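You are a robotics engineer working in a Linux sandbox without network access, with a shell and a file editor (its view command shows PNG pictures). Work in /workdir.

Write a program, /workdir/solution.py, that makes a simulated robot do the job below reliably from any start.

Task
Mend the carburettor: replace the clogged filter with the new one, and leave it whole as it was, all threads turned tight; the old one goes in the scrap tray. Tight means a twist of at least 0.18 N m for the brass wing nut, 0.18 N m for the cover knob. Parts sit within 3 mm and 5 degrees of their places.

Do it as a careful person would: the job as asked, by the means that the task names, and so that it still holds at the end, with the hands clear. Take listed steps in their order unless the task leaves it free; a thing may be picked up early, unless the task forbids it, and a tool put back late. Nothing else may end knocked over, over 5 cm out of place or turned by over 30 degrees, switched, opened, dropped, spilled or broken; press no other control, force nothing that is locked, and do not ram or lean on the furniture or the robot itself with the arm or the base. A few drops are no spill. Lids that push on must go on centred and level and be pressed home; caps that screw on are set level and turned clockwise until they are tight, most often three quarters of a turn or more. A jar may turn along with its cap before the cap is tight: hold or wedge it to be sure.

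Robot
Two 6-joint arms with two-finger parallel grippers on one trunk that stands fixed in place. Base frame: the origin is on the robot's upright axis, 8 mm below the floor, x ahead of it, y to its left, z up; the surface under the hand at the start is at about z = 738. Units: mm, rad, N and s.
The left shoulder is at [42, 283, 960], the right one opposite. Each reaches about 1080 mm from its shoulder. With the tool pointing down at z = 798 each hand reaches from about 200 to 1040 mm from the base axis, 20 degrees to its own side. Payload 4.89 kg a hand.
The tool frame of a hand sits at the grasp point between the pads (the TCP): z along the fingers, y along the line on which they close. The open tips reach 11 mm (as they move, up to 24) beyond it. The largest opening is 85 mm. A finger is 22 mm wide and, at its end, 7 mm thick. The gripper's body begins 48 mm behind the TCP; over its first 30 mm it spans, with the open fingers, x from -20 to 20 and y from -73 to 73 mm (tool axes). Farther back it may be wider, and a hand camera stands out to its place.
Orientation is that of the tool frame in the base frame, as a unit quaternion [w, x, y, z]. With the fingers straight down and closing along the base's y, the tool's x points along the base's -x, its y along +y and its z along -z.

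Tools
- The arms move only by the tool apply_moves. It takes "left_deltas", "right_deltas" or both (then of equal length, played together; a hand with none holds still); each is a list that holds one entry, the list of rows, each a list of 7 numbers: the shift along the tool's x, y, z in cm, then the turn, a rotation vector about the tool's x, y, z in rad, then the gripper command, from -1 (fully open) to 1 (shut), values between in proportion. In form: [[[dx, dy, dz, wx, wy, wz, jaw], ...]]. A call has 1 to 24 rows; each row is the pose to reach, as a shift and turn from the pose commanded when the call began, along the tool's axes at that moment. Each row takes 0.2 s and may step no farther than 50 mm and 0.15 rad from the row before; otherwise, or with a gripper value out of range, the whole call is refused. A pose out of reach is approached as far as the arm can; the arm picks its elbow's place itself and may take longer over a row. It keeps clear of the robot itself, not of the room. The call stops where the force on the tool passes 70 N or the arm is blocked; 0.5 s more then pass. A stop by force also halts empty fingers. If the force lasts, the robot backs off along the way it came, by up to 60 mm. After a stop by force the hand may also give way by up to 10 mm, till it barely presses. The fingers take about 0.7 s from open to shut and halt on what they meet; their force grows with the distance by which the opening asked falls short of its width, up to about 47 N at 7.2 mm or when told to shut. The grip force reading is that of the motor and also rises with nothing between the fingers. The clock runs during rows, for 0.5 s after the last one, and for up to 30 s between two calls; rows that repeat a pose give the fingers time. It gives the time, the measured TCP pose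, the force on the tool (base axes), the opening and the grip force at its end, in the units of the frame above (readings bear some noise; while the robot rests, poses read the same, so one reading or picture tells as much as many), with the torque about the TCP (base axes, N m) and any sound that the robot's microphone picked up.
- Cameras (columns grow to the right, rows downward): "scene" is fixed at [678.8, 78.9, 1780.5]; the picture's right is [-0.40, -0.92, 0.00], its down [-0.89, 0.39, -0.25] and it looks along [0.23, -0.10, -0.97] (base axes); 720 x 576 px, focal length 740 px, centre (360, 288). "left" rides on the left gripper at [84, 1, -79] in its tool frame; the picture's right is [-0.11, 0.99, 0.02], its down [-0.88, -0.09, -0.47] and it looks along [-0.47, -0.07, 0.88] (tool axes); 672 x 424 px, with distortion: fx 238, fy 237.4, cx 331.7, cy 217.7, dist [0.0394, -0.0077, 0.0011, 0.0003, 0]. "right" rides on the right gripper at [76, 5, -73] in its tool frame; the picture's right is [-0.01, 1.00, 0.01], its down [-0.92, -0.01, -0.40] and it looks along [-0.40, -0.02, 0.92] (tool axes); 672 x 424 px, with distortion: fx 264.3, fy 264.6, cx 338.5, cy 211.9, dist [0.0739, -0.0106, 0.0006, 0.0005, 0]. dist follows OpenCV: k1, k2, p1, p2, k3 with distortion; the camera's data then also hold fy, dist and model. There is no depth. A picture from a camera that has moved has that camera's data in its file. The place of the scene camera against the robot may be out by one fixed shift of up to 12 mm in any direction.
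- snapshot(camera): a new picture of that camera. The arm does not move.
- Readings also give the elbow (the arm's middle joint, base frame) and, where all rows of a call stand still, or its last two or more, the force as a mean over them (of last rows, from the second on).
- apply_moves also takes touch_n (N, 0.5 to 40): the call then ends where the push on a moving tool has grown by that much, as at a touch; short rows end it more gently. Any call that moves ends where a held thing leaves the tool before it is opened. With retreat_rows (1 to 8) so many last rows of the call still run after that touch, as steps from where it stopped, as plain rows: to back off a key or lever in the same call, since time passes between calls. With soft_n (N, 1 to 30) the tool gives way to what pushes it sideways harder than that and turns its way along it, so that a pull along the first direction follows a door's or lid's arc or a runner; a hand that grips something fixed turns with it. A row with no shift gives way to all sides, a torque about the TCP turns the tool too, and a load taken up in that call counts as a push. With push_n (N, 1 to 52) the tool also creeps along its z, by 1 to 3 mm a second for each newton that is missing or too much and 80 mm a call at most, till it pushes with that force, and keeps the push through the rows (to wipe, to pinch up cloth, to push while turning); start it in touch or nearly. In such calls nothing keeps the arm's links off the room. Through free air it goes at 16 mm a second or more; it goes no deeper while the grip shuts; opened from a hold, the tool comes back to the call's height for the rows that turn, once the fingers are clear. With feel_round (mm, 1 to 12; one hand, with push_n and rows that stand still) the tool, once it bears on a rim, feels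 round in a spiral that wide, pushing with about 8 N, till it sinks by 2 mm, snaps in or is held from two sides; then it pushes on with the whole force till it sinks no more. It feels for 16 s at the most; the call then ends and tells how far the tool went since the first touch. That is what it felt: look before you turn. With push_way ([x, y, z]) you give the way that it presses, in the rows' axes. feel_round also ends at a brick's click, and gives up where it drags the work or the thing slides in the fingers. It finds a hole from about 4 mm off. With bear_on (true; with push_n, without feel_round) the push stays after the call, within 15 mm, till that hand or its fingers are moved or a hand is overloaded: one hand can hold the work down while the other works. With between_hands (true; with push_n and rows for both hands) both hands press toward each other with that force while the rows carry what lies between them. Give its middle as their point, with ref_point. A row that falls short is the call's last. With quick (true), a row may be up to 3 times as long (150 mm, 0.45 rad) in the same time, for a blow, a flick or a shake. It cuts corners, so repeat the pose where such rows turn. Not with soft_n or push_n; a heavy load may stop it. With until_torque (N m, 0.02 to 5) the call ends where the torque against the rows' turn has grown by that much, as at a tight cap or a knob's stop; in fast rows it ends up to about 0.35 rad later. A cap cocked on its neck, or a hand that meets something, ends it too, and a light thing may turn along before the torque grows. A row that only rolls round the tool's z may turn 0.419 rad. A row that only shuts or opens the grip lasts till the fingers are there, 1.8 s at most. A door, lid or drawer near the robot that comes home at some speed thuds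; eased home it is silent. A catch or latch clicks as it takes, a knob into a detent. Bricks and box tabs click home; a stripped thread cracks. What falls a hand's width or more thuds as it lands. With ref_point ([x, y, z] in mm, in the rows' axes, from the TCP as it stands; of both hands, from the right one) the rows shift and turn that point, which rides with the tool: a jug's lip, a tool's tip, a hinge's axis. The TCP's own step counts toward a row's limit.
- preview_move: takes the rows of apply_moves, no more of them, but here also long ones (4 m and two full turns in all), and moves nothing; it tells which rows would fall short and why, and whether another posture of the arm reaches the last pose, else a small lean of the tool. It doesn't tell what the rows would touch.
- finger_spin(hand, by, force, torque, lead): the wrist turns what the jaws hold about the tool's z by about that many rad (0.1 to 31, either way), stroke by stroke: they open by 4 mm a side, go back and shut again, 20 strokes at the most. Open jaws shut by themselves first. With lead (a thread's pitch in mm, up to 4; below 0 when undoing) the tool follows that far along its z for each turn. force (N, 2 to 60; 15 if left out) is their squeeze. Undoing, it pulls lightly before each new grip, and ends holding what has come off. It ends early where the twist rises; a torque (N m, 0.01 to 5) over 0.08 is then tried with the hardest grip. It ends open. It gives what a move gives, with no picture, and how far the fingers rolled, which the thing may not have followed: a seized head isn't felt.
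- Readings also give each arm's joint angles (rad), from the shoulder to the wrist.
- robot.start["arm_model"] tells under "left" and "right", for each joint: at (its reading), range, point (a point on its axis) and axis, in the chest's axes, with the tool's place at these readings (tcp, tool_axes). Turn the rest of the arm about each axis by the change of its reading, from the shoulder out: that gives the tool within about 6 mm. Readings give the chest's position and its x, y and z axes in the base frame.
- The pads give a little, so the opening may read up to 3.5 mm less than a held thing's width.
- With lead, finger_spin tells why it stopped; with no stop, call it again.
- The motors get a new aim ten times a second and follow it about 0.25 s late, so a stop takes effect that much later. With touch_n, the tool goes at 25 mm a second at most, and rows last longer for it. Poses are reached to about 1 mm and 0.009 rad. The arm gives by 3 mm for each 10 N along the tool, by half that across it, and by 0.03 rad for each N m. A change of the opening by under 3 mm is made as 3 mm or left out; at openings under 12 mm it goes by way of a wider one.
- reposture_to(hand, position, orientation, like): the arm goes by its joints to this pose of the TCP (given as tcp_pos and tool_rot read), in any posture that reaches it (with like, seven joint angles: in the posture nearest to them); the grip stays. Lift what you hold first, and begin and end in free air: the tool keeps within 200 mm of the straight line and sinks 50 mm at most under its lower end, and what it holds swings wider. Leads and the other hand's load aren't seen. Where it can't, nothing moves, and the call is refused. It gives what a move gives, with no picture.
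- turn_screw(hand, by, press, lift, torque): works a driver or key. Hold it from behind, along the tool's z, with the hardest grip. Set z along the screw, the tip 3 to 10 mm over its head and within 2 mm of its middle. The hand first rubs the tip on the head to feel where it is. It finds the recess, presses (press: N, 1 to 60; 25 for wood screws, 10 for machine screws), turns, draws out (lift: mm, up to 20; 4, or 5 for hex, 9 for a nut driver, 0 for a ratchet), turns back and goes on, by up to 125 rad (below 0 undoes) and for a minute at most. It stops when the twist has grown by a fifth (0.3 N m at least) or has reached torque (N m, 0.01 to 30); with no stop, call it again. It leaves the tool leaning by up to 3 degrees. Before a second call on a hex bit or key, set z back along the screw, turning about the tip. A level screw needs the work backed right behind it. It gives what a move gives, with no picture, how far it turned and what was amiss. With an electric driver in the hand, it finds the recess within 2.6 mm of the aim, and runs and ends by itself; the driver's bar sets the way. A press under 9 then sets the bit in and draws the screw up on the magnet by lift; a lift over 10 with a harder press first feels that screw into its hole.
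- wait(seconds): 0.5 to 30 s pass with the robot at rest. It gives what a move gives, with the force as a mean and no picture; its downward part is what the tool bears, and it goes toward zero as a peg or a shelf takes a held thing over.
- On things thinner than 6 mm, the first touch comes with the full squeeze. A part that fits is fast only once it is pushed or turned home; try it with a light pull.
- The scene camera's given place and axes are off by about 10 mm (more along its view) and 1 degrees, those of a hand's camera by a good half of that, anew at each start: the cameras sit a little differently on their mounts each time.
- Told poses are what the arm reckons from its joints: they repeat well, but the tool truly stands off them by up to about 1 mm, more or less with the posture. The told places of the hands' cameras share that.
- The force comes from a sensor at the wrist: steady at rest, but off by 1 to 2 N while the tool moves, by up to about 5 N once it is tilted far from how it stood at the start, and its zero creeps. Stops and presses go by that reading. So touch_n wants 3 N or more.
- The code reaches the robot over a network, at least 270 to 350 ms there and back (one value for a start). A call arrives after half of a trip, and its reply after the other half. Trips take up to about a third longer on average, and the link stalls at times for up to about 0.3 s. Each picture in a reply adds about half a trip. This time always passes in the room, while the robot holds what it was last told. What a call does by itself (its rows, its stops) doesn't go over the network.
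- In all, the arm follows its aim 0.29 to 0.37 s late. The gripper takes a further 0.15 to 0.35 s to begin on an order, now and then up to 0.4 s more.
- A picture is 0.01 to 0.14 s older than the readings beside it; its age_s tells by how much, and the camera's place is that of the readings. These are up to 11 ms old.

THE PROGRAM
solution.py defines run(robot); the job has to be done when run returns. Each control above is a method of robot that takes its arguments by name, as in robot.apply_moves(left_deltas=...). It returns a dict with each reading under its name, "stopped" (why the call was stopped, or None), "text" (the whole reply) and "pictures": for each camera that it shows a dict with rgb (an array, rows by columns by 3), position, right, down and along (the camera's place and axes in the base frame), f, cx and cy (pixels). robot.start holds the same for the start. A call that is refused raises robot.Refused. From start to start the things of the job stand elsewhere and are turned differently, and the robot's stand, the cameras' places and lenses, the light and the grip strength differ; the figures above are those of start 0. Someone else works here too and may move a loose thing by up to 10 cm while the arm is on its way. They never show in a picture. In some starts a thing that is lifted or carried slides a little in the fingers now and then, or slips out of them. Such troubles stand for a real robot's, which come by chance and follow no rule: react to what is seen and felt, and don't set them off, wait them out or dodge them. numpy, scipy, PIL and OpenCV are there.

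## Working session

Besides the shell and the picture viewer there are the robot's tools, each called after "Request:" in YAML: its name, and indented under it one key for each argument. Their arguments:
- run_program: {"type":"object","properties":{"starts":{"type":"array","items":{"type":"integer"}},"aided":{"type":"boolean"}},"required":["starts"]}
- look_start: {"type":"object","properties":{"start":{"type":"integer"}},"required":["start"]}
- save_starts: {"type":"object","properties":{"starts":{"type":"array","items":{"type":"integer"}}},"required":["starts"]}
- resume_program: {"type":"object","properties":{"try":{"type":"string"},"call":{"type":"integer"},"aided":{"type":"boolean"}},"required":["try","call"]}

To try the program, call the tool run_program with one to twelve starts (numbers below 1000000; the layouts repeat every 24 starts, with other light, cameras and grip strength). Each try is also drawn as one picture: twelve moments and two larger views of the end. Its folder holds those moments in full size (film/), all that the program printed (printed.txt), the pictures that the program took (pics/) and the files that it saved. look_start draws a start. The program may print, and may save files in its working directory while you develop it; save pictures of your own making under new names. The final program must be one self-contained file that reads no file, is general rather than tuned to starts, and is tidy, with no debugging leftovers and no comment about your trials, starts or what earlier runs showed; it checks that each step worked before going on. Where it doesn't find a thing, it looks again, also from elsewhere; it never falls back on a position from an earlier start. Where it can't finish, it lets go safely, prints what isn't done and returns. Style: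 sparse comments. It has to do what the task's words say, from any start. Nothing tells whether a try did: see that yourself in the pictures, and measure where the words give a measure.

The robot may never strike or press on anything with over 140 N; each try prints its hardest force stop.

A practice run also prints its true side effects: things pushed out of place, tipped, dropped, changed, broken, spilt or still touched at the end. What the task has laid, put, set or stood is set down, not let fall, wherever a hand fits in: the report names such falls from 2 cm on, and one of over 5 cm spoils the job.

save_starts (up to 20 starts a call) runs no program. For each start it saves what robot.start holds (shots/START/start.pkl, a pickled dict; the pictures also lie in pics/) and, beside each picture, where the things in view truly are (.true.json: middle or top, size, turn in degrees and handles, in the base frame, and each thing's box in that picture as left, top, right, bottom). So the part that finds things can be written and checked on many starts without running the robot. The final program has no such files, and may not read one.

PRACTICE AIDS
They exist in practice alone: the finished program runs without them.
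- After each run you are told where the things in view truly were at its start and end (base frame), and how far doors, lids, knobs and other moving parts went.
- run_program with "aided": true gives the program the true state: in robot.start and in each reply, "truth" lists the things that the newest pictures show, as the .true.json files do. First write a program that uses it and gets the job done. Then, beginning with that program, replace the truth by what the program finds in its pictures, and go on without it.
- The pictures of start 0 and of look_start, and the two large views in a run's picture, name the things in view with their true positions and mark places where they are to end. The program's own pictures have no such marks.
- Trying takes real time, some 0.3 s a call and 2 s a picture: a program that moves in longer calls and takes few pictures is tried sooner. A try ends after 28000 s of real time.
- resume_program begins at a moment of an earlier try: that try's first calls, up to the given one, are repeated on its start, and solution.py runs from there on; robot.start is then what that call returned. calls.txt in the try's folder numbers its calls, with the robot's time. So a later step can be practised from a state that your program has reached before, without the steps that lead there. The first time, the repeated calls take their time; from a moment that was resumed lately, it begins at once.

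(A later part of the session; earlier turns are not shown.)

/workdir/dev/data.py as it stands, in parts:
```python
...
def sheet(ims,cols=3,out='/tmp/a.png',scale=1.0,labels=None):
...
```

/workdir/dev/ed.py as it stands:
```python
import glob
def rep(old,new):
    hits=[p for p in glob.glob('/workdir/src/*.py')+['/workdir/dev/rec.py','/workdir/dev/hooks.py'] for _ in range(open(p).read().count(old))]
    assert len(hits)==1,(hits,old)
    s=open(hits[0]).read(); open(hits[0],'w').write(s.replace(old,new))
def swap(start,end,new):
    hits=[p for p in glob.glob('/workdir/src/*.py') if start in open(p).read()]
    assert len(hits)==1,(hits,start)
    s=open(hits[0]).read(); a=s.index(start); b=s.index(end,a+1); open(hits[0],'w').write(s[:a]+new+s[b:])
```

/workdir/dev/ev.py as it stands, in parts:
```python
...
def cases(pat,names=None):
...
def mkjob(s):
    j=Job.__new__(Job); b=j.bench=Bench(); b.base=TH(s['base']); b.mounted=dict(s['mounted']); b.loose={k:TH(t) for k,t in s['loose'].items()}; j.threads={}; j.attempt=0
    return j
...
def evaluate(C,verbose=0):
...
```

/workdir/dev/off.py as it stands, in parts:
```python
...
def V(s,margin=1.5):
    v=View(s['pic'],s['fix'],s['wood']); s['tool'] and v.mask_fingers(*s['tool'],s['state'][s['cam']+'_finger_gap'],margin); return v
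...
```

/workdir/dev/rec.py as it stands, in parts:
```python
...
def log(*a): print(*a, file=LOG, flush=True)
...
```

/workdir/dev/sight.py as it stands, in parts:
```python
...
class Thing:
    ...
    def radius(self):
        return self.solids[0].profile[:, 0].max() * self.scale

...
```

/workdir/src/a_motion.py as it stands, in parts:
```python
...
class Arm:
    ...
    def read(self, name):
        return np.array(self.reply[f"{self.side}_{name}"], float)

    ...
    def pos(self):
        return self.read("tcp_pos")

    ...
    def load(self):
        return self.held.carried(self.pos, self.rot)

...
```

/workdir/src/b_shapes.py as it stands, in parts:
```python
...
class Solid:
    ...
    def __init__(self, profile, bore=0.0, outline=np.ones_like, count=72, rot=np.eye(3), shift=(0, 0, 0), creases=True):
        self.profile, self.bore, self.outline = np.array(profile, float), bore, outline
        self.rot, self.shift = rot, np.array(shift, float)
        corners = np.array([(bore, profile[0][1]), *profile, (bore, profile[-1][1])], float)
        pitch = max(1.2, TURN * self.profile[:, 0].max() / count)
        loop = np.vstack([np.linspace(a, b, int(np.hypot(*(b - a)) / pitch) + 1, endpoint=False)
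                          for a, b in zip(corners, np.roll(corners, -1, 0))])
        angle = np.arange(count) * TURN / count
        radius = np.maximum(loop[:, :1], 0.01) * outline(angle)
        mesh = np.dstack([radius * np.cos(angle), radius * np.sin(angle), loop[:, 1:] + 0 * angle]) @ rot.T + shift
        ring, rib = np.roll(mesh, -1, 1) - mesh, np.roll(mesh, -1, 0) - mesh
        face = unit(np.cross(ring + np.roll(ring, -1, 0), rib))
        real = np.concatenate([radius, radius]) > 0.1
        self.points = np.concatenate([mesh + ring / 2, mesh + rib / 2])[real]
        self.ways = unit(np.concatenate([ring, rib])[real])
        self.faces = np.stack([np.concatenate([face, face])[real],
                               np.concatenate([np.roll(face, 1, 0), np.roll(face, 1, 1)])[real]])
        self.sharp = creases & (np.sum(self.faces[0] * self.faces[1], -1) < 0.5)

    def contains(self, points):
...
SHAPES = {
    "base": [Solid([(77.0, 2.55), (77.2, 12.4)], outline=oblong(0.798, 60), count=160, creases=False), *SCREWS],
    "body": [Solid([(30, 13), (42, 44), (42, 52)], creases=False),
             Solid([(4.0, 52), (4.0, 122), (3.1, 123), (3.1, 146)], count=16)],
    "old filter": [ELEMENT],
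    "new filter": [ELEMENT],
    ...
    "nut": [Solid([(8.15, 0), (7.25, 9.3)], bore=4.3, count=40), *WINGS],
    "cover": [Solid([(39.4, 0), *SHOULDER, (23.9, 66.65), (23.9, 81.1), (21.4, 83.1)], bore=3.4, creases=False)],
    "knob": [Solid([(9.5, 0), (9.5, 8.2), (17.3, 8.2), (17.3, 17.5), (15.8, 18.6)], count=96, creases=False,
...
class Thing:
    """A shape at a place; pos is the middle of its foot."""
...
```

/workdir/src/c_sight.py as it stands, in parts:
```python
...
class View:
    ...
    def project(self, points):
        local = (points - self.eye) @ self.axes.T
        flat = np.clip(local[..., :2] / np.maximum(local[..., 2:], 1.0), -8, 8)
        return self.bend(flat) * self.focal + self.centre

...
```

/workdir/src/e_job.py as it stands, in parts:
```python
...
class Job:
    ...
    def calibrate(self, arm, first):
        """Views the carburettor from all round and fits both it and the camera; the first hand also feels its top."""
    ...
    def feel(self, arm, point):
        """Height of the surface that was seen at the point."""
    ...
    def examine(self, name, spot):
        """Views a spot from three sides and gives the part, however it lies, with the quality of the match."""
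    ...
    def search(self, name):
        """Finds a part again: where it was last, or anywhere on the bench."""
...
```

View /tmp/a.png

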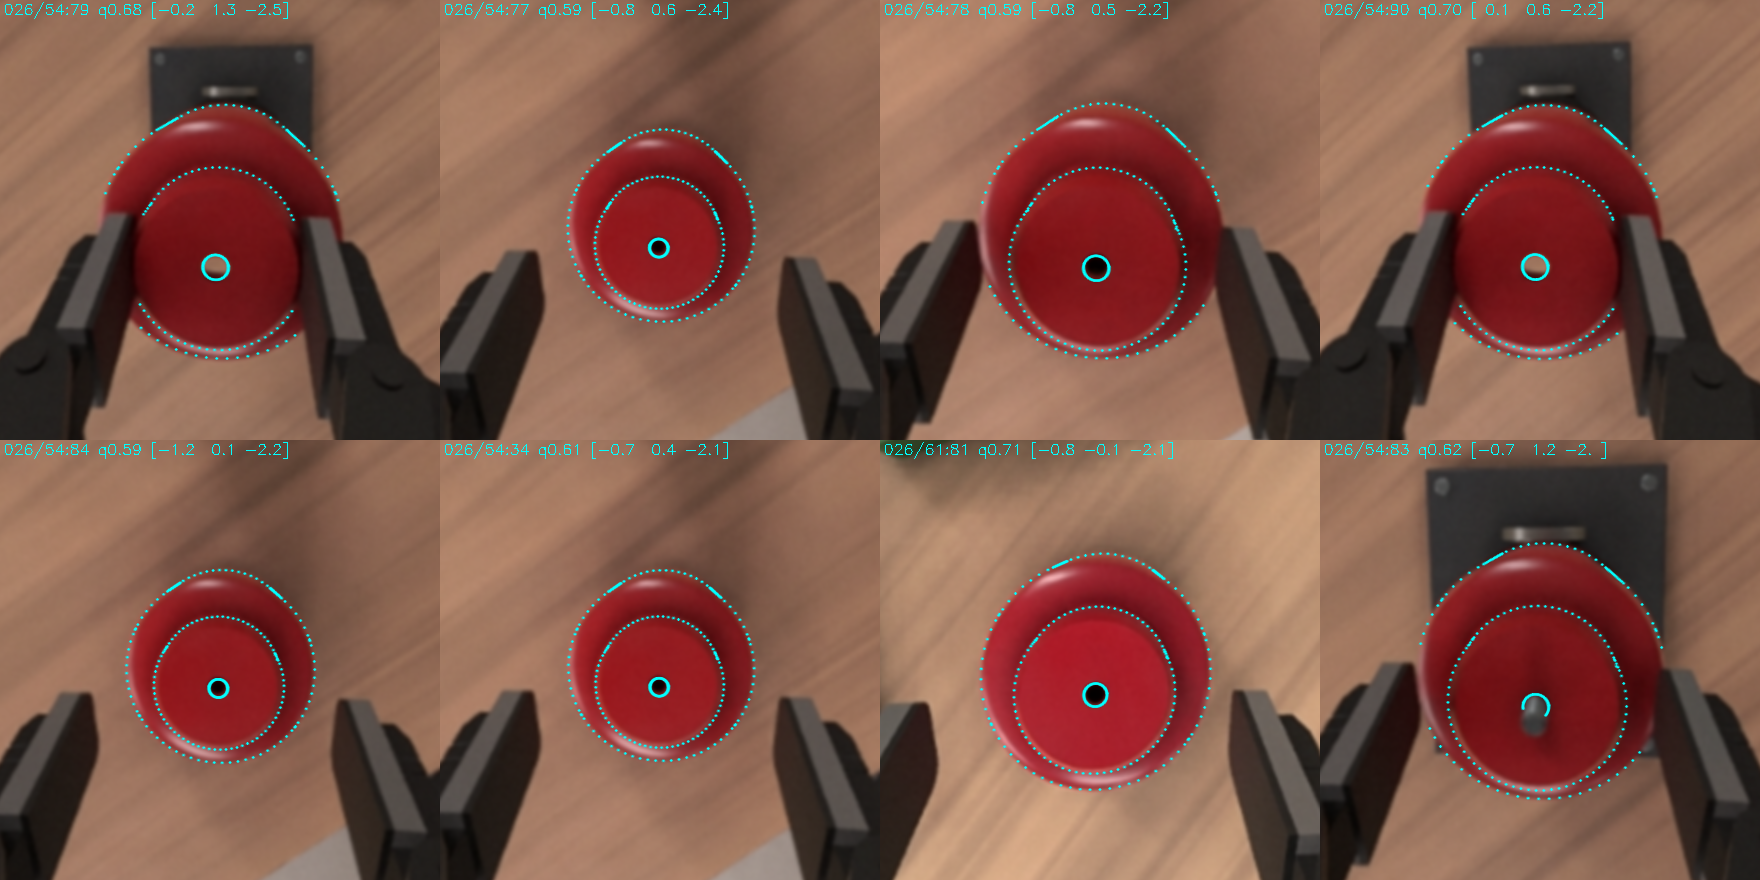

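```bash
cd /workdir && python - <<'E'
exec(open('dev/ed.py').read())
rep("(21.4, 83.1)], bore=3.4, creases=False)]","(21.4, 83.1)], bore=3.4)]")
rep('''        self.sharp = creases & (np.sum(self.faces[0] * self.faces[1], -1) < 0.5)
''','''        convex = np.sum(np.cross(*self.faces) * self.ways, -1) * np.repeat([1, -1], radius.size)[real.ravel()] > 0
        self.sharp = creases & convex & (np.sum(self.faces[0] * self.faces[1], -1) < 0.5)
''')
E
cat > dev/evcal.py <<'E'
exec(open('/workdir/dev/ev.py').read())
import re,types
if sys.argv[1]=='0': contrast=lambda n,s:np.linalg.norm(s,axis=-1)
_fit=fit
def fit(*a,**k):
    global SH
    r=_fit(*a,**k); SH=r[1]; return r
for d in [x[:-10] for x in sorted(glob.glob('runs/%s_*/shots.pkl'%sys.argv[2]))]:
    S=load(d); L=[s for s in S if 'calibrate' in s['tag']][:7]; j=mkjob(L[0]); it=iter(L)
    j.travel=lambda *a,**k:None; z=float(re.search(r'= feel.* ([\d.]+)\n',open(d+'/log.txt').read())[1]); j.feel=lambda *a:z
    arm=types.SimpleNamespace(base=np.zeros(3),sign=1,heading=lambda p:0,camera=types.SimpleNamespace(look=lambda m:V(next(it),m)))
    j.calibrate(arm,True); t=L[-1]['T']['mower carburettor']; b=j.bench.base
    print(d[-7:],(b.pos-[*t['centre'][:2],t['foot_top_z'][0]]).round(1),'stud top %.1f'%(b.pos[2]+146*b.scale-t['foot_top_z'][1]),'%.4f'%b.scale,SH.mean(0),'%.2f'%SH.mean(1).min())
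E
cat > /tmp/e1.py <<'E'
exec(open('/workdir/dev/ev.py').read())
print({n:[int(s.sharp.sum()) for s in SHAPES[n]] for n in SHAPES})
evaluate(list(cases('02[2-6]',['cover'])))
E
export OMP_NUM_THREADS=1; python dev/evcal.py 0 026 > /tmp/o1 & python dev/evcal.py 1 026 > /tmp/o2; wait; paste /tmp/o1 /tmp/o2; python /tmp/e1.py
```

```text
start10 [-0.1 -0.3 -0.1] stud top -0.6 0.9355 [0.9  0.88 0.92] 0.79	start10 [-0.  -0.2 -0.7] stud top -0.8 0.9372 [0.7  0.89 0.92] 0.77
start22 [-0.5  0.2  0.3] stud top -0.5 0.9193 [0.82 0.92 0.93] 0.78	start22 [-0.4  0.2 -0.1] stud top -0.9 0.9196 [0.66 0.91 0.93] 0.75
start49 [-0.4  0.3  0. ] stud top 0.3 0.9128 [0.93 0.95 0.88] 0.86	start49 [-0.4  0.3 -0.2] stud top 0.1 0.9131 [0.7  0.95 0.88] 0.79
start51 [-0.3 -0.1 -0.3] stud top 0.0 1.0026 [0.91 0.95 0.9 ] 0.85	start51 [-0.3 -0.1 -0.3] stud top -0.0 1.0018 [0.72 0.95 0.9 ] 0.83
start54 [-1.4 -0.9 -1.5] stud top -0.4 0.9048 [0.88 0.94 0.92] 0.83	start54 [-1.4 -0.9 -2.1] stud top -0.9 0.9058 [0.67 0.94 0.9 ] 0.79
start55 [ 0.1 -0.3  0.5] stud top 0.5 0.9860 [0.88 0.95 0.93] 0.87	start55 [ 0.1 -0.3  0.2] stud top 0.2 0.9862 [0.7  0.95 0.93] 0.83
start56 [-0.2 -0.7 -0.8] stud top 0.1 1.0129 [0.89 0.92 0.92] 0.84	start56 [-0.2 -0.7 -1.1] stud top -0.2 1.0129 [0.69 0.92 0.92] 0.82
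start61 [-0.2 -0.6 -0.6] stud top 0.6 0.9876 [0.94 0.96 0.9 ] 0.88	start61 [-0.2 -0.6 -0.6] stud top 0.5 0.9871 [0.72 0.96 0.9 ] 0.84
start62 [0.3 0.1 2.5] stud top 1.2 0.9711 [0.88 0.95 0.93] 0.87	start62 [0.3 0.1 2.1] stud top 0.9 0.9713 [0.68 0.95 0.94] 0.81
start63 [0.4 0.7 1. ] stud top 0.8 1.0126 [0.87 0.9  0.9 ] 0.82	start63 [0.4 0.7 0.6] stud top 0.5 1.0128 [0.68 0.9  0.9 ] 0.75
start67 [-0.3  0.5  0.1] stud top 0.4 0.9540 [0.91 0.94 0.92] 0.83	start67 [-0.3  0.6  0.1] stud top 0.3 0.9537 [0.71 0.94 0.92] 0.78
{'base': [0, 0, 0, 0, 0], 'body': [0, 32], 'old filter': [288], 'new filter': [288], 'plate': [216], 'nut': [160, 0, 0], 'cover': [216], 'knob': [0]}
cover       held     n 38 mean [-0.2  0.2 -0.2] sd [0.33 0.51 0.85] max [0.8 1.3 2.4] tilt 0.023 q [0.71 0.72 0.8 ]
cover       loose    n 53 mean [-0.5  0.  -0.4] sd [0.39 0.48 0.97] max [1.4 1.2 2.5] tilt 0.018 q [0.57 0.61 0.66]
cover       mounted  n 55 mean [-0.1  0.2 -0.1] sd [0.4  0.55 0.82] max [0.9 1.7 2. ] tilt 0.008 q [0.68 0.69 0.74]
```

```bash
cd /workdir && f(){ echo "== $1"; sed -n "$2p" runs/026_start$1/log.txt | sed -e 's/ M \[[^]]*\]//' -e 's/  */ /g' | cut -c1-230; }; f 49 553,600; f 49 1128,1150; f 56 660,690
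```

```text
== 49
= locate(left plate) <plate [660.7 -28.1 737.4] tilt 0.06 yaw -0.22>
 #304 t587 l n1 [ 0.15 0.21 37.94 0. 0. -0. -0.71] {'touch_n': 6} p [659.9, -29.4, 761.6] q6 0.003 F [-0.4, 0.1, 1.0] g 73.2 0.1 
 #305 t588 l n1 [ 0.5 1.53 2.84 0. 0. -0. -0.71] p [660.4, -27.3, 758.9] q6 0.0 F [-0.7, -0.4, 0.9] g 73.2 0.1 
 #306 snap left approach(left plate [836.87 160.4 870.29]) locate(left plate) (shot 65)
= match((v65) <plate [660.7 -28.1 737.4] tilt 0.06 yaw -0.22>) (<plate [660.6 -28. 737.5] tilt 0.07 yaw -0.21> 0.74)
= locate(left plate) <plate [660.6 -28. 737.5] tilt 0.07 yaw -0.21>
= approach(left plate [836.87 160.4 870.29]) <plate [660.6 -28. 737.5] tilt 0.07 yaw -0.21>
 #307 t591 l n1 [ 0. 0. 0. 0. 0. 0. -0.16] p [660.3, -27.2, 758.9] q6 0.0 F [-0.64, -0.34, 0.71] g 54.4 50.6 
 T filter end plate [661, -27, 741] yaw -66 tilt 0 [737, 745]
= pick(plate [836.87 160.4 870.29]) left
 #308 t592 l n4 [ 0. 0. -150.61 0. 0. -0. -0.16] p [660.3, -27.3, 909.4] q6 0.0 F [0.0, -0.1, -0.4] g 54.4 50.1 
 T filter end plate [661, -27, 891] yaw -66 tilt 0 [887, 895]
 #309 t594 l n7 [-74.77 245.59 0. 0. 0. -0.3 -0.16] p [743.1, 60.9, 909.0] q6 -0.012 F [-1.0, -0.8, 0.1] g 49.6 0.1 ['heard: thud', 'stopped in row 4 (left hand): the held thing left the tool; the commanded pose is now the measure
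 T filter end plate [697, 9, 741] yaw -59 tilt 0 [737, 745]
TROUBLE Trouble the plate slipped out of the fingers in ['put_back(plate)', 'put_on(plate)']
> free_hands()
 #310 t596 l n1 [ 0. 0. 0. 0. 0. 0. -0.71] p [742.7, 61.0, 909.2] q6 -0.012 F [-0.4, -0.35, 0.43] g 73.6 0.0 
> search(plate)
>> examine(plate [743.37 60.74 891.43])
 #311 t598 l n6 [ 0. 0. 0. -0. -0. 2.09 -0.71] p [743.2, 60.7, 909.5] q6 -2.103 F [-0.3, -0.2, 0.8] g 73.6 0.1 
 #312 t599 l n1 [ 0.1 0.28 3.71 0. 0. 0. -1. ] p [742.6, 60.7, 905.8] q6 -2.101 F [-0.8, -0.1, 0.7] g 85.2 0.1 
 #313 t600 l n1 [ 0. 0. 38.5 0. 0. 0. -1. ] p [742.8, 60.6, 867.4] q6 -2.101 F [-0.5, -0.2, 0.4] g 85.2 0.1 
 #314 snap left search(plate) examine(plate [743.37 60.74 891.43]) (shot 66)
 #315 t602 l n1 [ 0. 0. -38.5 0. 0. 0. -1. ] p [742.7, 60.9, 905.0] q6 -2.101 F [-0.2, -0.1, 0.1] g 85.2 0.0 
 #316 t604 l n6 [ 0. 0. 0. -0. -0. -2.1 -1. ] p [743.0, 60.8, 905.5] q6 0.0 F [-0.4, -0.1, 0.3] g 85.2 0.0 
 #317 t605 l n1 [ 0. 0. 0. 0. 0. 0. -1.] p [743.1, 60.7, 905.3] q6 0.0 F [-0.4, -0.1, 0.6] g 85.2 0.1 
 #318 t606 l n1 [ 0. 0. 38.5 0. 0. 0. -1. ] p [743.0, 60.6, 866.9] q6 0.0 F [-0.6, -0.3, 0.6] g 85.2 0.0 
 #319 snap left search(plate) examine(plate [743.37 60.74 891.43]) (shot 67)
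 #320 t608 l n1 [ 0. 0. -38.5 0. 0. 0. -1. ] p [743.1, 60.8, 905.2] q6 0.0 F [-0.5, 0.0, -0.3] g 85.2 0.0 
 #321 t610 l n6 [ 0. 0. 0. -0. -0. -2.1 -1. ] p [743.1, 60.6, 905.7] q6 2.107 F [-0.3, -0.3, 0.5] g 85.2 0.0 
 #322 t611 l n1 [ 0. 0. 0. 0. 0. -0. -1.] p [743.1, 60.6, 905.7] q6 2.101 F [-0.37, -0.39, 0.57] g 85.2 0.0 
 #323 t612 l n1 [ 0. 0. 38.5 0. 0. 0. -1. ] p [743.1, 60.3, 866.6] q6 2.101 F [-0.4, 0.0, 0.7] g 85.2 0.1 
 #324 snap left search(plate) examine(plate [743.37 60.74 891.43]) (shot 68)
= glimpses((v66 v67 v68) plate 150) ([627. 30. 853.] [516. -42. 745.] [660. 144. 865.] [699. 9. 745.] [684. 51. 877.] [564. 297. 805.] [882. 324. 757.] [492. 399. 769.])
 refine (<plate [645.3 13.7 747.6] tilt 0.05 yaw 0.00> 0.00)
 refine (<plate [644.1 20.7 744.7] tilt 3.11 yaw 3.14> 0.00)
 refine (<plate [676.8 163.8 734.7] tilt 0.01 yaw -0.00> 0.00)
 refine (<plate [670.9 153.6 742.7] tilt 3.10 yaw -3.14> 0.00)
 refine (<plate [696.5 9. 737.6] tilt 0.05 yaw -0.06> 0.84)
 refine (<plate [696.8 8.8 745. ] tilt 3.13 yaw -3.10> 0.80)
= examine(plate [743.37 60.74 891.43]) (<plate [696.5 9. 737.6] tilt 0.05 yaw -0.06> 0.84)
>> examine(plate [696.68 8.89 741.35])
 #325 t615 l n1 [ 0. 0. -38.5 0. 0. 0. -1. ] p [742.8, 60.5, 905.5] q6 2.101 F [-0.5, -0.2, 0.6] g 85.2 0.1 
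 #326 t616 l n2 [40.44 56.86 0. 0. 0. 0.09 -1. ] p [696.0, 9.2, 904.9] q6 2.098 F [0.1, -0.1, -0.1] g 85.2 0.0 
 #327 t618 l n2 [ 0. 0. 58.28 0. 0. 0. -1. ] p [696.3, 9.0, 847.2] q6 2.096 F [-0.4, -0.2, 0.5] g 85.2 0.0 
 #328 snap left search(plate) examine(plate [696.68 8.89 741.35]) (shot 69)
 #329 t620 l n2 [ 0. 0. -58.28 0. 0. 0. -1. ] p [696.2, 9.1, 905.8] q6 2.096 F [-0.5, -0.1, 0.2] g 85.2 0.1 
 #330 t622 l n6 [ 0. 0. 0. 0. 0. 2.1 -1. ] p [696.2, 9.0, 905.7] q6 0.005 F [-0.6, 0.1, 0.7] g 85.2 0.1 
== 49
>>> pick(cover [836.62 160.48 870.29])
>>>> approach(left cover [836.62 160.48 870.29])
 #606 t1113 l n1 [ 0. 0. -8.63 0. 0. 0. -0.04] p [837.0, 160.7, 904.0] q6 -0.611 F [-0.5, -0.5, 0.1] g 44.4 0.1 
 #607 t1116 l n9 [ 0. 0. 0. 0. 0. -3.31 -0.04] p [837.0, 160.9, 904.5] q6 2.695 F [-0.6, -0.6, 0.2] g 44.4 0.1 
 #608 t1118 l n5 [-173.29 94.25 0. -0. 0.35 0.01 -0.45] p [640.3, 181.7, 905.8] q6 2.662 F [-1.3, 0.1, 0.0] g 61.6 0.1 
 #609 t1119 l n2 [-14.46 0. 39.61 0. 0. 0. -0.45] p [640.3, 181.2, 863.5] q6 2.662 F [-1.7, -0.6, 0.0] g 61.6 0.1 
 #610 snap left approach(left cover [836.62 160.48 870.29]) locate(left cover) (shot 116)
= match((v116) <cover [644.7 179.5 736.9] tilt 0.00 yaw -0.07>) (<cover [644.4 179.6 736.7] tilt 0.00 yaw -0.04> 0.91)
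= locate(left cover) <cover [644.4 179.6 736.7] tilt 0.00 yaw -0.04>
 #611 t1122 l n1 [-13.2 -0.02 35.89 0. 0. -0. -0.45] {'touch_n': 6} p [640.4, 181.1, 824.7] q6 2.662 F [-1.3, -0.4, 0.3] g 61.6 0.1 
 #612 t1123 l n1 [-0.74 -0.95 1.67 0. 0. 0. -0.45] p [640.9, 182.1, 822.9] q6 2.66 F [-1.6, 0.1, 0.2] g 61.6 0.1 
 #613 snap left approach(left cover [836.62 160.48 870.29]) locate(left cover) (shot 117)
= match((v117) <cover [644.4 179.6 736.7] tilt 0.00 yaw -0.04>) (<cover [644.2 179.5 736.5] tilt 0.00 yaw -0.02> 0.82)
= locate(left cover) <cover [644.2 179.5 736.5] tilt 0.00 yaw -0.02>
= approach(left cover [836.62 160.48 870.29]) <cover [644.2 179.5 736.5] tilt 0.00 yaw -0.02>
 #614 t1125 l n1 [0. 0. 0. 0. 0. 0. 0.11] p [640.8, 182.1, 823.0] q6 2.66 F [-1.63, -0.07, 0.2] g 43.2 55.1 
= pick(cover [836.62 160.48 870.29]) left
 #615 t1127 l n4 [ 51.12 0. -140.03 0. 0. 0. 0.11] p [641.5, 182.9, 972.8] q6 2.66 F [-1.1, -0.3, 0.1] g 38.4 0.5 ['heard: thud', 'stopped in row 4 (left hand): the held thing left the tool; the commanded pose is now the measured 
 T air filter cover [717, 281, 783] yaw -20 tilt 152 [729, 838]
TROUBLE Trouble the cover slipped out of the fingers in ['put_back(cover)', 'put_on(cover)']
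> free_hands()
 #616 t1129 l n1 [ 0. 0. 0. 0. 0. 0. -0.45] p [641.6, 182.9, 972.5] q6 2.66 F [-1.37, -0.34, 0.18] g 61.2 0.1 
 T air filter cover [740, 316, 775] yaw -23 tilt 180 [737, 813]
== 56
 #347 t673 l n1 [ 0.25 -0.88 1.33 0. 0. 0. -0.04] p [673.6, 196.2, 765.6] q6 -1.564 F [0.6, 0.6, 0.7] g 43.9 0.0 
 #348 snap left approach(left nut [805.45 76.42 886.08]) locate(left nut) (shot 77)
= match((v77) <nut [673.1 196.6 738. ] tilt 0.01 yaw -1.71>) (<nut [673. 196.7 738.1] tilt 0.00 yaw -1.71> 0.64)
= locate(left nut) <nut [673. 196.7 738.1] tilt 0.00 yaw -1.71>
= approach(left nut [805.45 76.42 886.08]) <nut [673. 196.7 738.1] tilt 0.00 yaw -1.71>
 #349 t675 l n1 [0. 0. 0. 0. 0. 0. 1.] p [673.4, 196.3, 765.7] q6 -1.564 F [0.29, 0.62, 0.22] g 15.6 97.4 
 T brass wing nut [674, 198, 748] yaw 82 tilt 0 [740, 756]
= pick(nut [805.45 76.42 886.08]) left
 #350 t678 l n5 [ 0. 0. -162.78 0. 0. 0. 1. ] p [672.8, 196.5, 928.5] q6 -1.564 F [0.2, 0.5, -0.3] g 0.0 53.8 ['heard: thud', 'stopped in row 5 (left hand): the held thing left the tool; the commanded pose is now the measured one'
 T brass wing nut [706, 192, 746] yaw 81 tilt 127 [734, 758]
TROUBLE Trouble the nut slipped out of the fingers in ['put_back(nut)', 'put_on(nut)']
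> free_hands()
 #351 t679 l n1 [ 0. 0. 0. 0. 0. 0. -0.04] p [672.8, 196.4, 928.3] q6 -1.564 F [0.2, 0.57, -0.26] g 43.9 0.1 
> search(nut)
>> examine(nut [672.92 196.84 905.62])
 #352 t681 l n5 [ 0.42 0.05 7.41 0.01 0.01 0.54 -1. ] p [672.7, 196.6, 921.4] q6 -2.098 F [0.1, 0.3, 0.9] g 84.9 0.0 
 #353 t683 l n2 [ 0. 0. 72.88 0. 0. 0. -1. ] p [672.8, 196.5, 848.2] q6 -2.096 F [-0.4, 0.2, -0.3] g 84.9 0.2 
 #354 snap left search(nut) examine(nut [672.92 196.84 905.62]) (shot 78)
 #355 t685 l n2 [ 0. 0. -72.88 0. 0. 0. -1. ] p [673.5, 196.2, 920.3] q6 -2.096 F [0.2, 0.7, -0.5] g 84.9 0.1 
 #356 t688 l n6 [ 0. 0. 0. -0. -0. -2.1 -1. ] p [673.5, 196.3, 920.5] q6 0.0 F [-0.5, 1.0, 0.6] g 84.9 0.0 
 #357 t689 l n1 [ 0. 0. 0. 0. 0. -0. -1.] p [673.4, 196.3, 920.4] q6 -0.002 F [-0.5, 1.2, 0.6] g 84.9 0.0 
 #358 t690 l n2 [ 0. 0. 72.88 0. 0. 0. -1. ] p [672.7, 196.5, 847.7] q6 -0.002 F [0.9, 0.3, 0.3] g 84.9 0.1 
 #359 snap left search(nut) examine(nut [672.92 196.84 905.62]) (shot 79)
 #360 t692 l n2 [ 0. 0. -72.88 0. 0. 0. -1. ] p [672.7, 196.7, 920.2] q6 -0.002 F [0.5, 0.2, -0.2] g 84.9 0.1 
 #361 t694 l n6 [ 0. 0. 0. -0. -0. -2.1 -1. ] p [672.8, 196.7, 920.1] q6 2.103 F [-0.2, 0.4, -0.4] g 84.9 0.3 
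 #362 t695 l n1 [ 0. 0. 0. 0. 0. 0. -1.] p [672.8, 196.7, 920.2] q6 2.1 F [0.0, 0.3, -0.4] g 84.9 0.0 
 #363 t697 l n2 [ 0. 0. 72.88 0. 0. 0. -1. ] p [672.8, 196.6, 847.4] q6 2.1 F [-0.9, 0.2, 0.4] g 84.9 0.3 
 #364 snap left search(nut) examine(nut [672.92 196.84 905.62]) (shot 80)
= glimpses((v78 v79 v80) nut 150) ([795. 114. 770.21] [708. 192. 746.21] [708. 156. 842.21] [756. 186. 878.21] [891. 57. 746.21] [957. 30. 746.21] [933. 42. 758.21] [828. -72. 746.21])
 refine (<nut [793.6 121.4 762.9] tilt 0.11 yaw -0.07> 0.29)
 refine (<nut [793.1 121.3 764. ] tilt 0.07 yaw 2.96> 0.25)
```

```bash
cd /workdir && for s in 49 55; do grep -n "T filter end plate\|= examine(plate\|TROUBLE\|>> park\|= lower" runs/026_start$s/log.txt | awk -F: '$1>560 && $1<1150' | cut -c1-150 | head -48; done
```

```text
561:      T filter end plate [661, -27, 741] yaw -66 tilt 0 [737, 745]
564:      T filter end plate [661, -27, 891] yaw -66 tilt 0 [887, 895]
566:      T filter end plate [697, 9, 741] yaw -59 tilt 0 [737, 745]
567:TROUBLE Trouble the plate slipped out of the fingers in ['put_back(plate)', 'put_on(plate)']
593:= examine(plate [743.37  60.74 891.43]) (<plate [696.5   9.  737.6] tilt 0.05 yaw -0.06> 0.84)
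616:= examine(plate [696.68   8.89 741.35]) (<plate [696.7   8.7 744.9] tilt 3.13 yaw 3.12> 0.83)
637:TROUBLE Trouble the plate has moved in ['put_back(plate)', 'put_on(plate)', 'pick(plate)', 'approach(left plate None)']
663:= examine(plate [706.5   -2.23 741.29]) (<plate [696.8   8.5 744.9] tilt 3.13 yaw 3.14> 0.78)
684:      T filter end plate [694, 12, 741] yaw -59 tilt 0 [737, 745]
686:>>> park(left)
689:      T filter end plate [694, 12, 886] yaw -61 tilt 2 [881, 891]
691:      T filter end plate [658, -30, 900] yaw -39 tilt 98 [864, 936]
693:      T filter end plate [658, -29, 794] yaw -39 tilt 98 [758, 830]
695:      T filter end plate [657, -29, 765] yaw -39 tilt 98 [729, 800]
696:= lower(left 737.00) 0.46
698:      T filter end plate [675, -9, 741] yaw -19 tilt 180 [737, 745]
724:= examine(plate [659.37 -26.99 764.28]) (<plate [675.5  -9.3 744.6] tilt 3.12 yaw 3.12> 0.87)
740:      T filter end plate [675, -10, 741] yaw -19 tilt 180 [737, 745]
742:>>> park(right)
745:      T filter end plate [677, -8, 891] yaw -19 tilt 180 [887, 895]
747:      T filter end plate [663, -25, 911] yaw -17 tilt 80 [881, 940]
749:      T filter end plate [662, -26, 797] yaw -17 tilt 80 [767, 826]
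751:      T filter end plate [654, -52, 741] yaw -11 tilt 0 [737, 745]
752:TROUBLE Trouble the plate slipped out of the fingers in ['put_back(plate)', 'put_on(plate)', 'park(right)', 'lower(right 737.00)']
778:= examine(plate [661.82 -25.78 759.26]) (<plate [654.  -52.  744.8] tilt 3.11 yaw -3.14> 0.78)
797:>>> park(right)
800:      T filter end plate [654, -52, 890] yaw -11 tilt 0 [886, 893]
802:      T filter end plate [662, -28, 899] yaw 45 tilt 100 [860, 938]
804:      T filter end plate [690, -64, 741] yaw 83 tilt 180 [737, 745]
805:TROUBLE Trouble the plate slipped out of the fingers in ['put_back(plate)', 'put_on(plate)', 'park(right)']
831:= examine(plate [659.64 -26.9  795.32]) (<plate [689.7 -64.4 744.7] tilt 3.13 yaw 3.07> 0.79)
854:= examine(plate [689.71 -64.38 740.94]) (<plate [689.8 -64.3 744.8] tilt 3.13 yaw 3.12> 0.81)
874:>>> park(right)
877:      T filter end plate [690, -65, 889] yaw 83 tilt 180 [885, 893]
879:      T filter end plate [661, -27, 898] yaw 57 tilt 79 [862, 934]
881:      T filter end plate [660, -27, 794] yaw 57 tilt 80 [757, 830]
883:      T filter end plate [661, -27, 765] yaw 57 tilt 80 [728, 801]
884:= lower(right 737.00) 0.78
886:      T filter end plate [684, -38, 741] yaw 46 tilt 0 [737, 745]
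911:= examine(plate [660.01 -26.7  764.27]) (<plate [684.1 -37.7 737.4] tilt 0.05 yaw -0.03> 0.81)
931:      T filter end plate [684, -38, 890] yaw 46 tilt 0 [886, 894]
933:      T filter end plate [839, 161, 890] yaw 63 tilt 0 [886, 894]
935:      T filter end plate [839, 160, 888] yaw 63 tilt 0 [884, 892]
941:      T filter end plate [836, 160, 887] yaw 63 tilt 0 [883, 891]
943:      T filter end plate [837, 160, 885] yaw 63 tilt 0 [881, 889]
945:      T filter end plate [836, 161, 884] yaw 63 tilt 0 [880, 888]
947:      T filter end plate [836, 160, 835] yaw 63 tilt 0 [831, 839]
948:= lower(left 831.58) -0.14
595:TROUBLE Trouble the new filter has shifted in the fingers in ['put_back(new filter)', 'put_on(new filter)', 'inspect(left)']
599:>> park(left)
609:= lower(left 726.52) -0.46
649:TROUBLE Trouble the new filter is not where it was in ['put_back(new filter)', 'put_on(new filter)', 'pick(new filter [831.89 183.52 870.5 ])', 'a
742:= lower(left 777.66) -0.62
770:      T filter end plate [707, -63, 890] yaw -83 tilt 0 [886, 894]
772:      T filter end plate [832, 183, 891] yaw -64 tilt 0 [887, 895]
776:TROUBLE Trouble the plate has shifted in the fingers in ['put_back(plate)', 'put_on(plate)', 'inspect(left)']
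778:>> park(left)
781:      T filter end plate [707, -63, 891] yaw -83 tilt 4 [884, 898]
783:      T filter end plate [707, -63, 759] yaw -83 tilt 4 [752, 766]
785:      T filter end plate [708, -63, 732] yaw -83 tilt 0 [728, 736]
786:= lower(left 726.52) 2.21
788:      T filter end plate [708, -63, 730] yaw -82 tilt 0 [726, 734]
817:= examine(plate [708.23 -63.8  730.66]) (<plate [707.4 -63.7 734.8] tilt 3.13 yaw -3.10> 0.77)
831:TROUBLE Trouble the fingers did not get round the plate in ['put_back(plate)', 'put_on(plate)', 'pick(plate)', 'approach(right plate None)']
858:= examine(plate [707.22 -63.88 730.55]) (<plate [707.4 -63.7 734.8] tilt 3.14 yaw 3.12> 0.78)
876:TROUBLE Trouble the fingers did not get round the plate in ['put_back(plate)', 'put_on(plate)', 'pick(plate)', 'approach(right plate None)']
903:= examine(plate [707.35 -63.72 730.5 ]) (<plate [707.3 -63.6 735. ] tilt 3.13 yaw 3.14> 0.80)
923:>>> park(right)
926:      T filter end plate [707, -64, 890] yaw -82 tilt 0 [886, 894]
928:      T filter end plate [709, -64, 900] yaw -157 tilt 100 [859, 942]
930:      T filter end plate [708, -64, 785] yaw -157 tilt 100 [744, 827]
932:      T filter end plate [708, -64, 756] yaw -157 tilt 100 [714, 798]
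933:= lower(right 726.52) 0.01
935:      T filter end plate [724, -88, 730] yaw 158 tilt 180 [726, 734]
958:= examine(plate [707.81 -63.33 755.97]) (<plate [723.5 -88.7 735.2] tilt 3.12 yaw -3.14> 0.78)
976:      T filter end plate [724, -89, 730] yaw 157 tilt 180 [726, 734]
978:>>> park(right)
981:      T filter end plate [724, -89, 889] yaw 157 tilt 180 [885, 893]
983:      T filter end plate [709, -63, 899] yaw -109 tilt 80 [864, 934]
985:      T filter end plate [708, -63, 785] yaw -109 tilt 80 [750, 821]
987:      T filter end plate [708, -63, 756] yaw -109 tilt 80 [720, 791]
988:= lower(right 726.52) 0.16
990:      T filter end plate [726, -87, 730] yaw -104 tilt 0 [726, 734]
1013:= examine(plate [708.23 -63.08 755.96]) (<plate [725.  -86.8 726.7] tilt 0.05 yaw 0.00> 0.78)
1032:      T filter end plate [725, -87, 892] yaw -104 tilt 0 [888, 896]
1034:      T filter end plate [832, 183, 892] yaw -84 tilt 0 [887, 896]
1040:      T filter end plate [833, 183, 891] yaw -84 tilt 0 [886, 895]
1042:      T filter end plate [832, 182, 889] yaw -84 tilt 0 [884, 893]
1044:      T filter end plate [832, 184, 888] yaw -84 tilt 0 [883, 892]
1046:      T filter end plate [833, 183, 832] yaw -84 tilt 0 [828, 836]
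1047:= lower(left 828.69) -0.41
1087:      T filter end plate [832, 183, 832] yaw -84 tilt 0 [828, 836]
1089:= lower(left 845.23) -0.72
```

```bash
cd /workdir && cat > /tmp/e4.py <<'E'
exec(open('/workdir/dev/ev.py').read())
ims=[];lab=[]
for d in ['runs/026_start49','runs/026_start55','runs/026_start22']:
    S=load(d); seen=collections.Counter()
    for k,s in enumerate(S):
        if 'examine(plate' in s['tag']:
            t=s['T']['filter end plate']; seen[t['tilt']]+=1
            if seen[t['tilt']]>3: continue
            sc=s['base']['scale']; th=Thing('plate',[*t['centre'][:2],t['foot_top_z'][0]],scale=sc)
            v=V(s); c=v.project(th.middle).astype(int); im=s['pic']['rgb'][max(0,c[1]-55):c[1]+55,c[0]-55:c[0]+55]
            ims.append(im); lab.append('%s %d tilt %d'%(d[-2:],k,t['tilt']))
sheet(ims,6,scale=2.8,labels=lab)
E
python /tmp/e4.py
```

```text
(no output)
```

View /tmp/a.png

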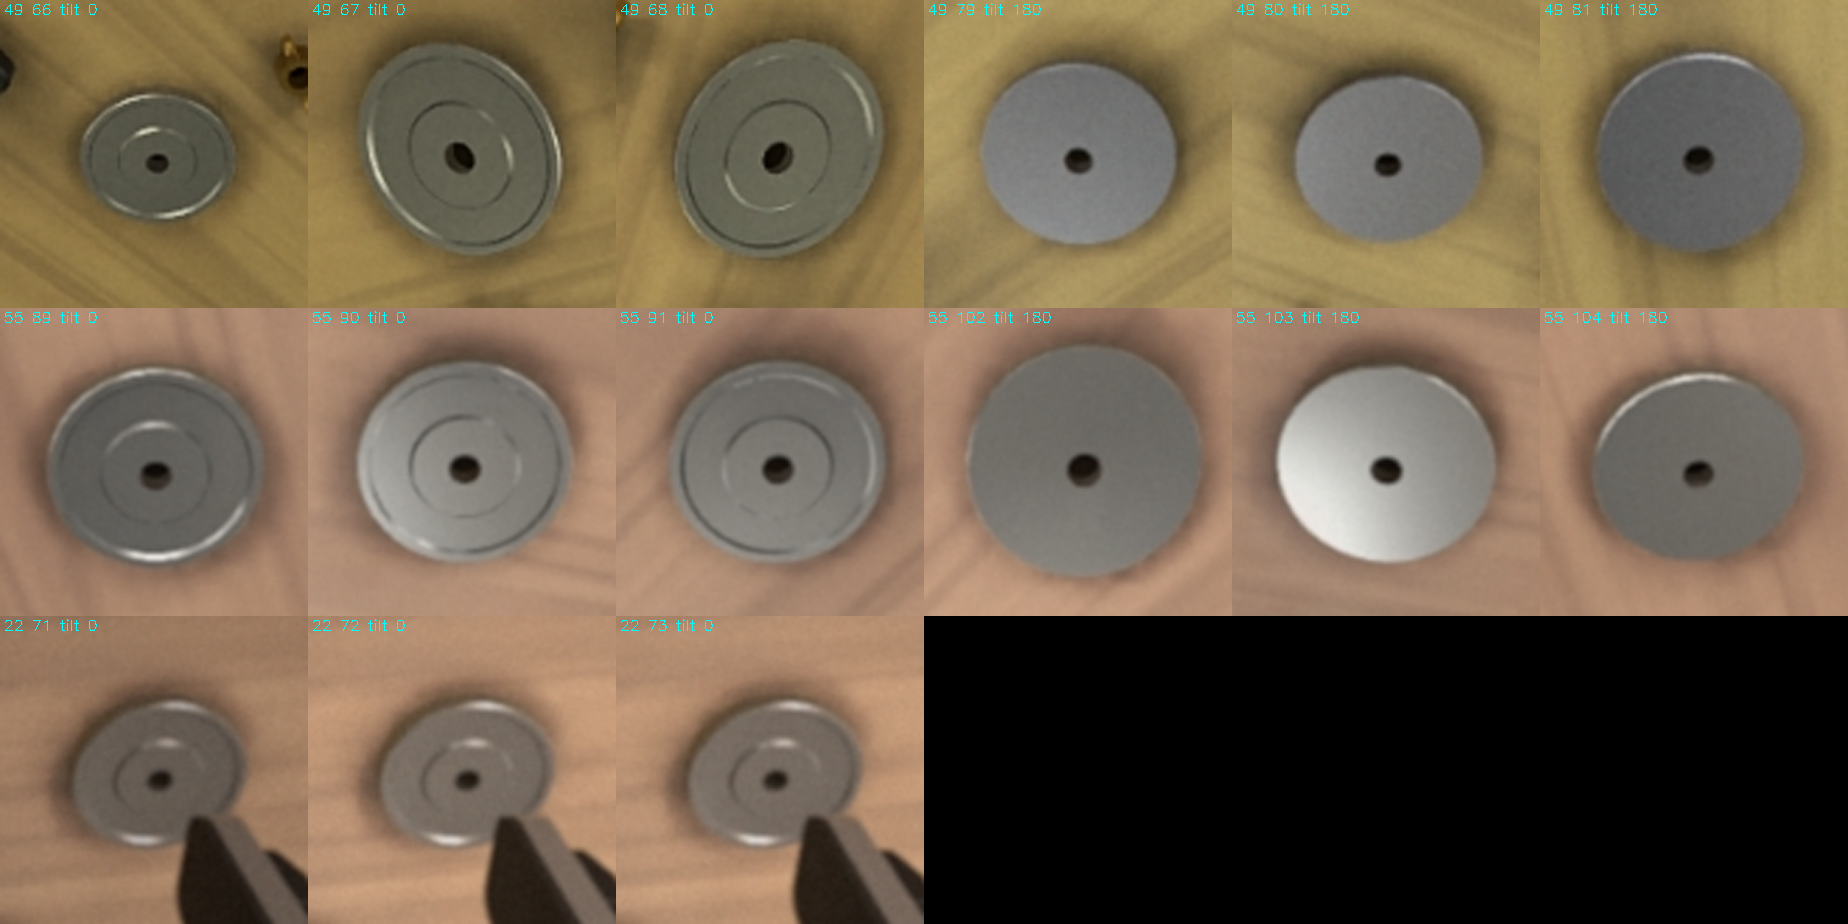

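```bash
cd /workdir && grep -n "T brass\|= examine(nut\|TROUBLE\|>> park\|= lower\|= approach" runs/026_start56/log.txt | awk -F: '$1>660' | cut -c1-150 | head -30; sed -n 750,763p runs/026_start56/log.txt | cut -c1-200; cat > /tmp/e4.py <<'E'
exec(open('/workdir/dev/ev.py').read())
ims=[];lab=[]
for d in ['runs/026_start56']:
    S=load(d); seen=collections.Counter()
    for k,s in enumerate(S):
        if k>77 and 'nut' in s['tag'] and s['cam']!='scene':
            t=s['T']['brass wing nut']; key=t['tilt'],t['yaw']
            v=V(s); c=v.project(np.array(t['centre'],float)).astype(int)
            if min(c)<40 or c[0]>630 or c[1]>380 or np.linalg.norm(v.eye-t['centre'])>260: continue
            seen[key]+=1
            if seen[key]>9: continue
            ims.append(s['pic']['rgb'][c[1]-40:c[1]+40,c[0]-40:c[0]+40]); lab.append('%d %s'%(k,key))
sheet(ims[:18],6,scale=3.5,labels=lab)
E
python /tmp/e4.py
```

```text
664:= approach(left nut [805.45  76.42 886.08]) <nut [673.  196.7 738.1] tilt 0.00 yaw -1.71>
666:      T brass wing nut [674, 198, 748] yaw 82 tilt 0 [740, 756]
669:      T brass wing nut [706, 192, 746] yaw 81 tilt 127 [734, 758]
670:TROUBLE Trouble the nut slipped out of the fingers in ['put_back(nut)', 'put_on(nut)']
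743:= examine(nut [672.92 196.84 905.62]) (<nut [712.3 190.8 749.6] tilt 2.13 yaw -1.69> 0.66)
760:= approach(left nut None) <nut [714.5 190.9 749.6] tilt 2.14 yaw -1.71>
762:      T brass wing nut [712, 196, 746] yaw 79 tilt 96 [733, 760]
763:TROUBLE Trouble the fingers did not close on the nut in ['put_back(nut)', 'put_on(nut)', 'pick(nut)']
839:= examine(nut [710.55 191.5  747.01]) (<nut [810.7 107.1 761.4] tilt 0.79 yaw -0.95> 0.72)
908:= examine(nut [808.   105.17 764.73]) (<nut [797.5 106.5 794.4] tilt 1.47 yaw 0.30> 0.75)
912:TROUBLE Trouble no hand gets at the nut in ['put_back(nut)', 'put_on(nut)', 'pick(nut)']
982:= examine(nut [798.93 102.06 794.89]) (<nut [797.4  99.8 807.6] tilt 3.08 yaw 0.30> 0.80)
986:TROUBLE Trouble no hand gets at the nut in ['put_back(nut)', 'put_on(nut)', 'pick(nut)']
1056:= examine(nut [797.68  99.59 802.89]) (<nut [797.8  99.9 808.4] tilt 3.09 yaw 0.30> 0.72)
1065:TROUBLE Trouble the nut is not where it was in ['put_back(nut)', 'put_on(nut)', 'pick(nut)', 'approach(left nut None)', 'locate(left nut)']
1136:= examine(nut [797.95  99.75 803.71]) (<nut [796.3 106.  794.4] tilt 1.47 yaw 0.23> 0.81)
1140:TROUBLE Trouble no hand gets at the nut in ['put_back(nut)', 'put_on(nut)', 'pick(nut)']
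1209:= examine(nut [797.41 101.45 794.81]) (<nut [798.1 100.  788.4] tilt 0.03 yaw 0.25> 0.77)
1213:TROUBLE Trouble no hand gets at the nut in ['put_back(nut)', 'put_on(nut)', 'pick(nut)']
   #367 t733 l  n6 [-20.48  -1.33   0.     0.    -0.65   0.    -0.26]  p [693.7, 193.4, 921.0] q6 0.03 F [-1.2, 2.0, -1.4] M [-0.29, -0.29, -0.13] g 54.1 0.0 
   #368 t734 l  n3 [70.5   0.   92.73  0.    0.    0.   -0.26]  p [693.0, 193.3, 804.1] q6 0.03 F [-0.7, 1.9, 0.1] M [-0.26, -0.11, -0.13] g 54.1 0.1 
   #369 snap left approach(left nut None) locate(left nut) (shot 81)
= match((v81) <nut [712.3 190.8 749.6] tilt 2.13 yaw -1.69>) (<nut [712.5 191.4 749.7] tilt 2.13 yaw -1.68> 0.49)
= locate(left nut) <nut [712.5 191.4 749.7] tilt 2.13 yaw -1.68>
   #370 t737 l  n1 [22.87  0.36 30.27 -0.01 -0.   -0.01 -0.26] {'touch_n': 6} p [693.1, 193.6, 766.0] q6 0.038 F [0.3, 1.6, 0.0] M [-0.2, -0.01, -0.1] g 54.1 0.2 
   #371 t738 l  n1 [ 0.68 -0.06  1.17  0.    0.    0.   -0.26]  p [693.7, 193.3, 763.9] q6 0.038 F [-0.2, 2.3, 0.2] M [-0.28, -0.05, -0.18] g 54.1 0.0 
   #372 snap left approach(left nut None) locate(left nut) (shot 82)
= match((v82) <nut [712.5 191.4 749.7] tilt 2.13 yaw -1.68>) (<nut [714.5 190.9 749.6] tilt 2.14 yaw -1.71> 0.50)
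= locate(left nut) <nut [714.5 190.9 749.6] tilt 2.14 yaw -1.71>
= approach(left nut None) <nut [714.5 190.9 749.6] tilt 2.14 yaw -1.71>
   #373 t741 l  n1 [0.  0.  0.  0.  0.  0.  0.3]  p [693.5, 193.3, 764.2] q6 0.038 F [-0.76, 2.04, 0.63] M [-0.24, -0.12, -0.11] g 29.9 0.0 
      T brass wing nut [712, 196, 746] yaw 79 tilt 96 [733, 760]
TROUBLE Trouble the fingers did not close on the nut in ['put_back(nut)', 'put_on(nut)', 'pick(nut)']
```

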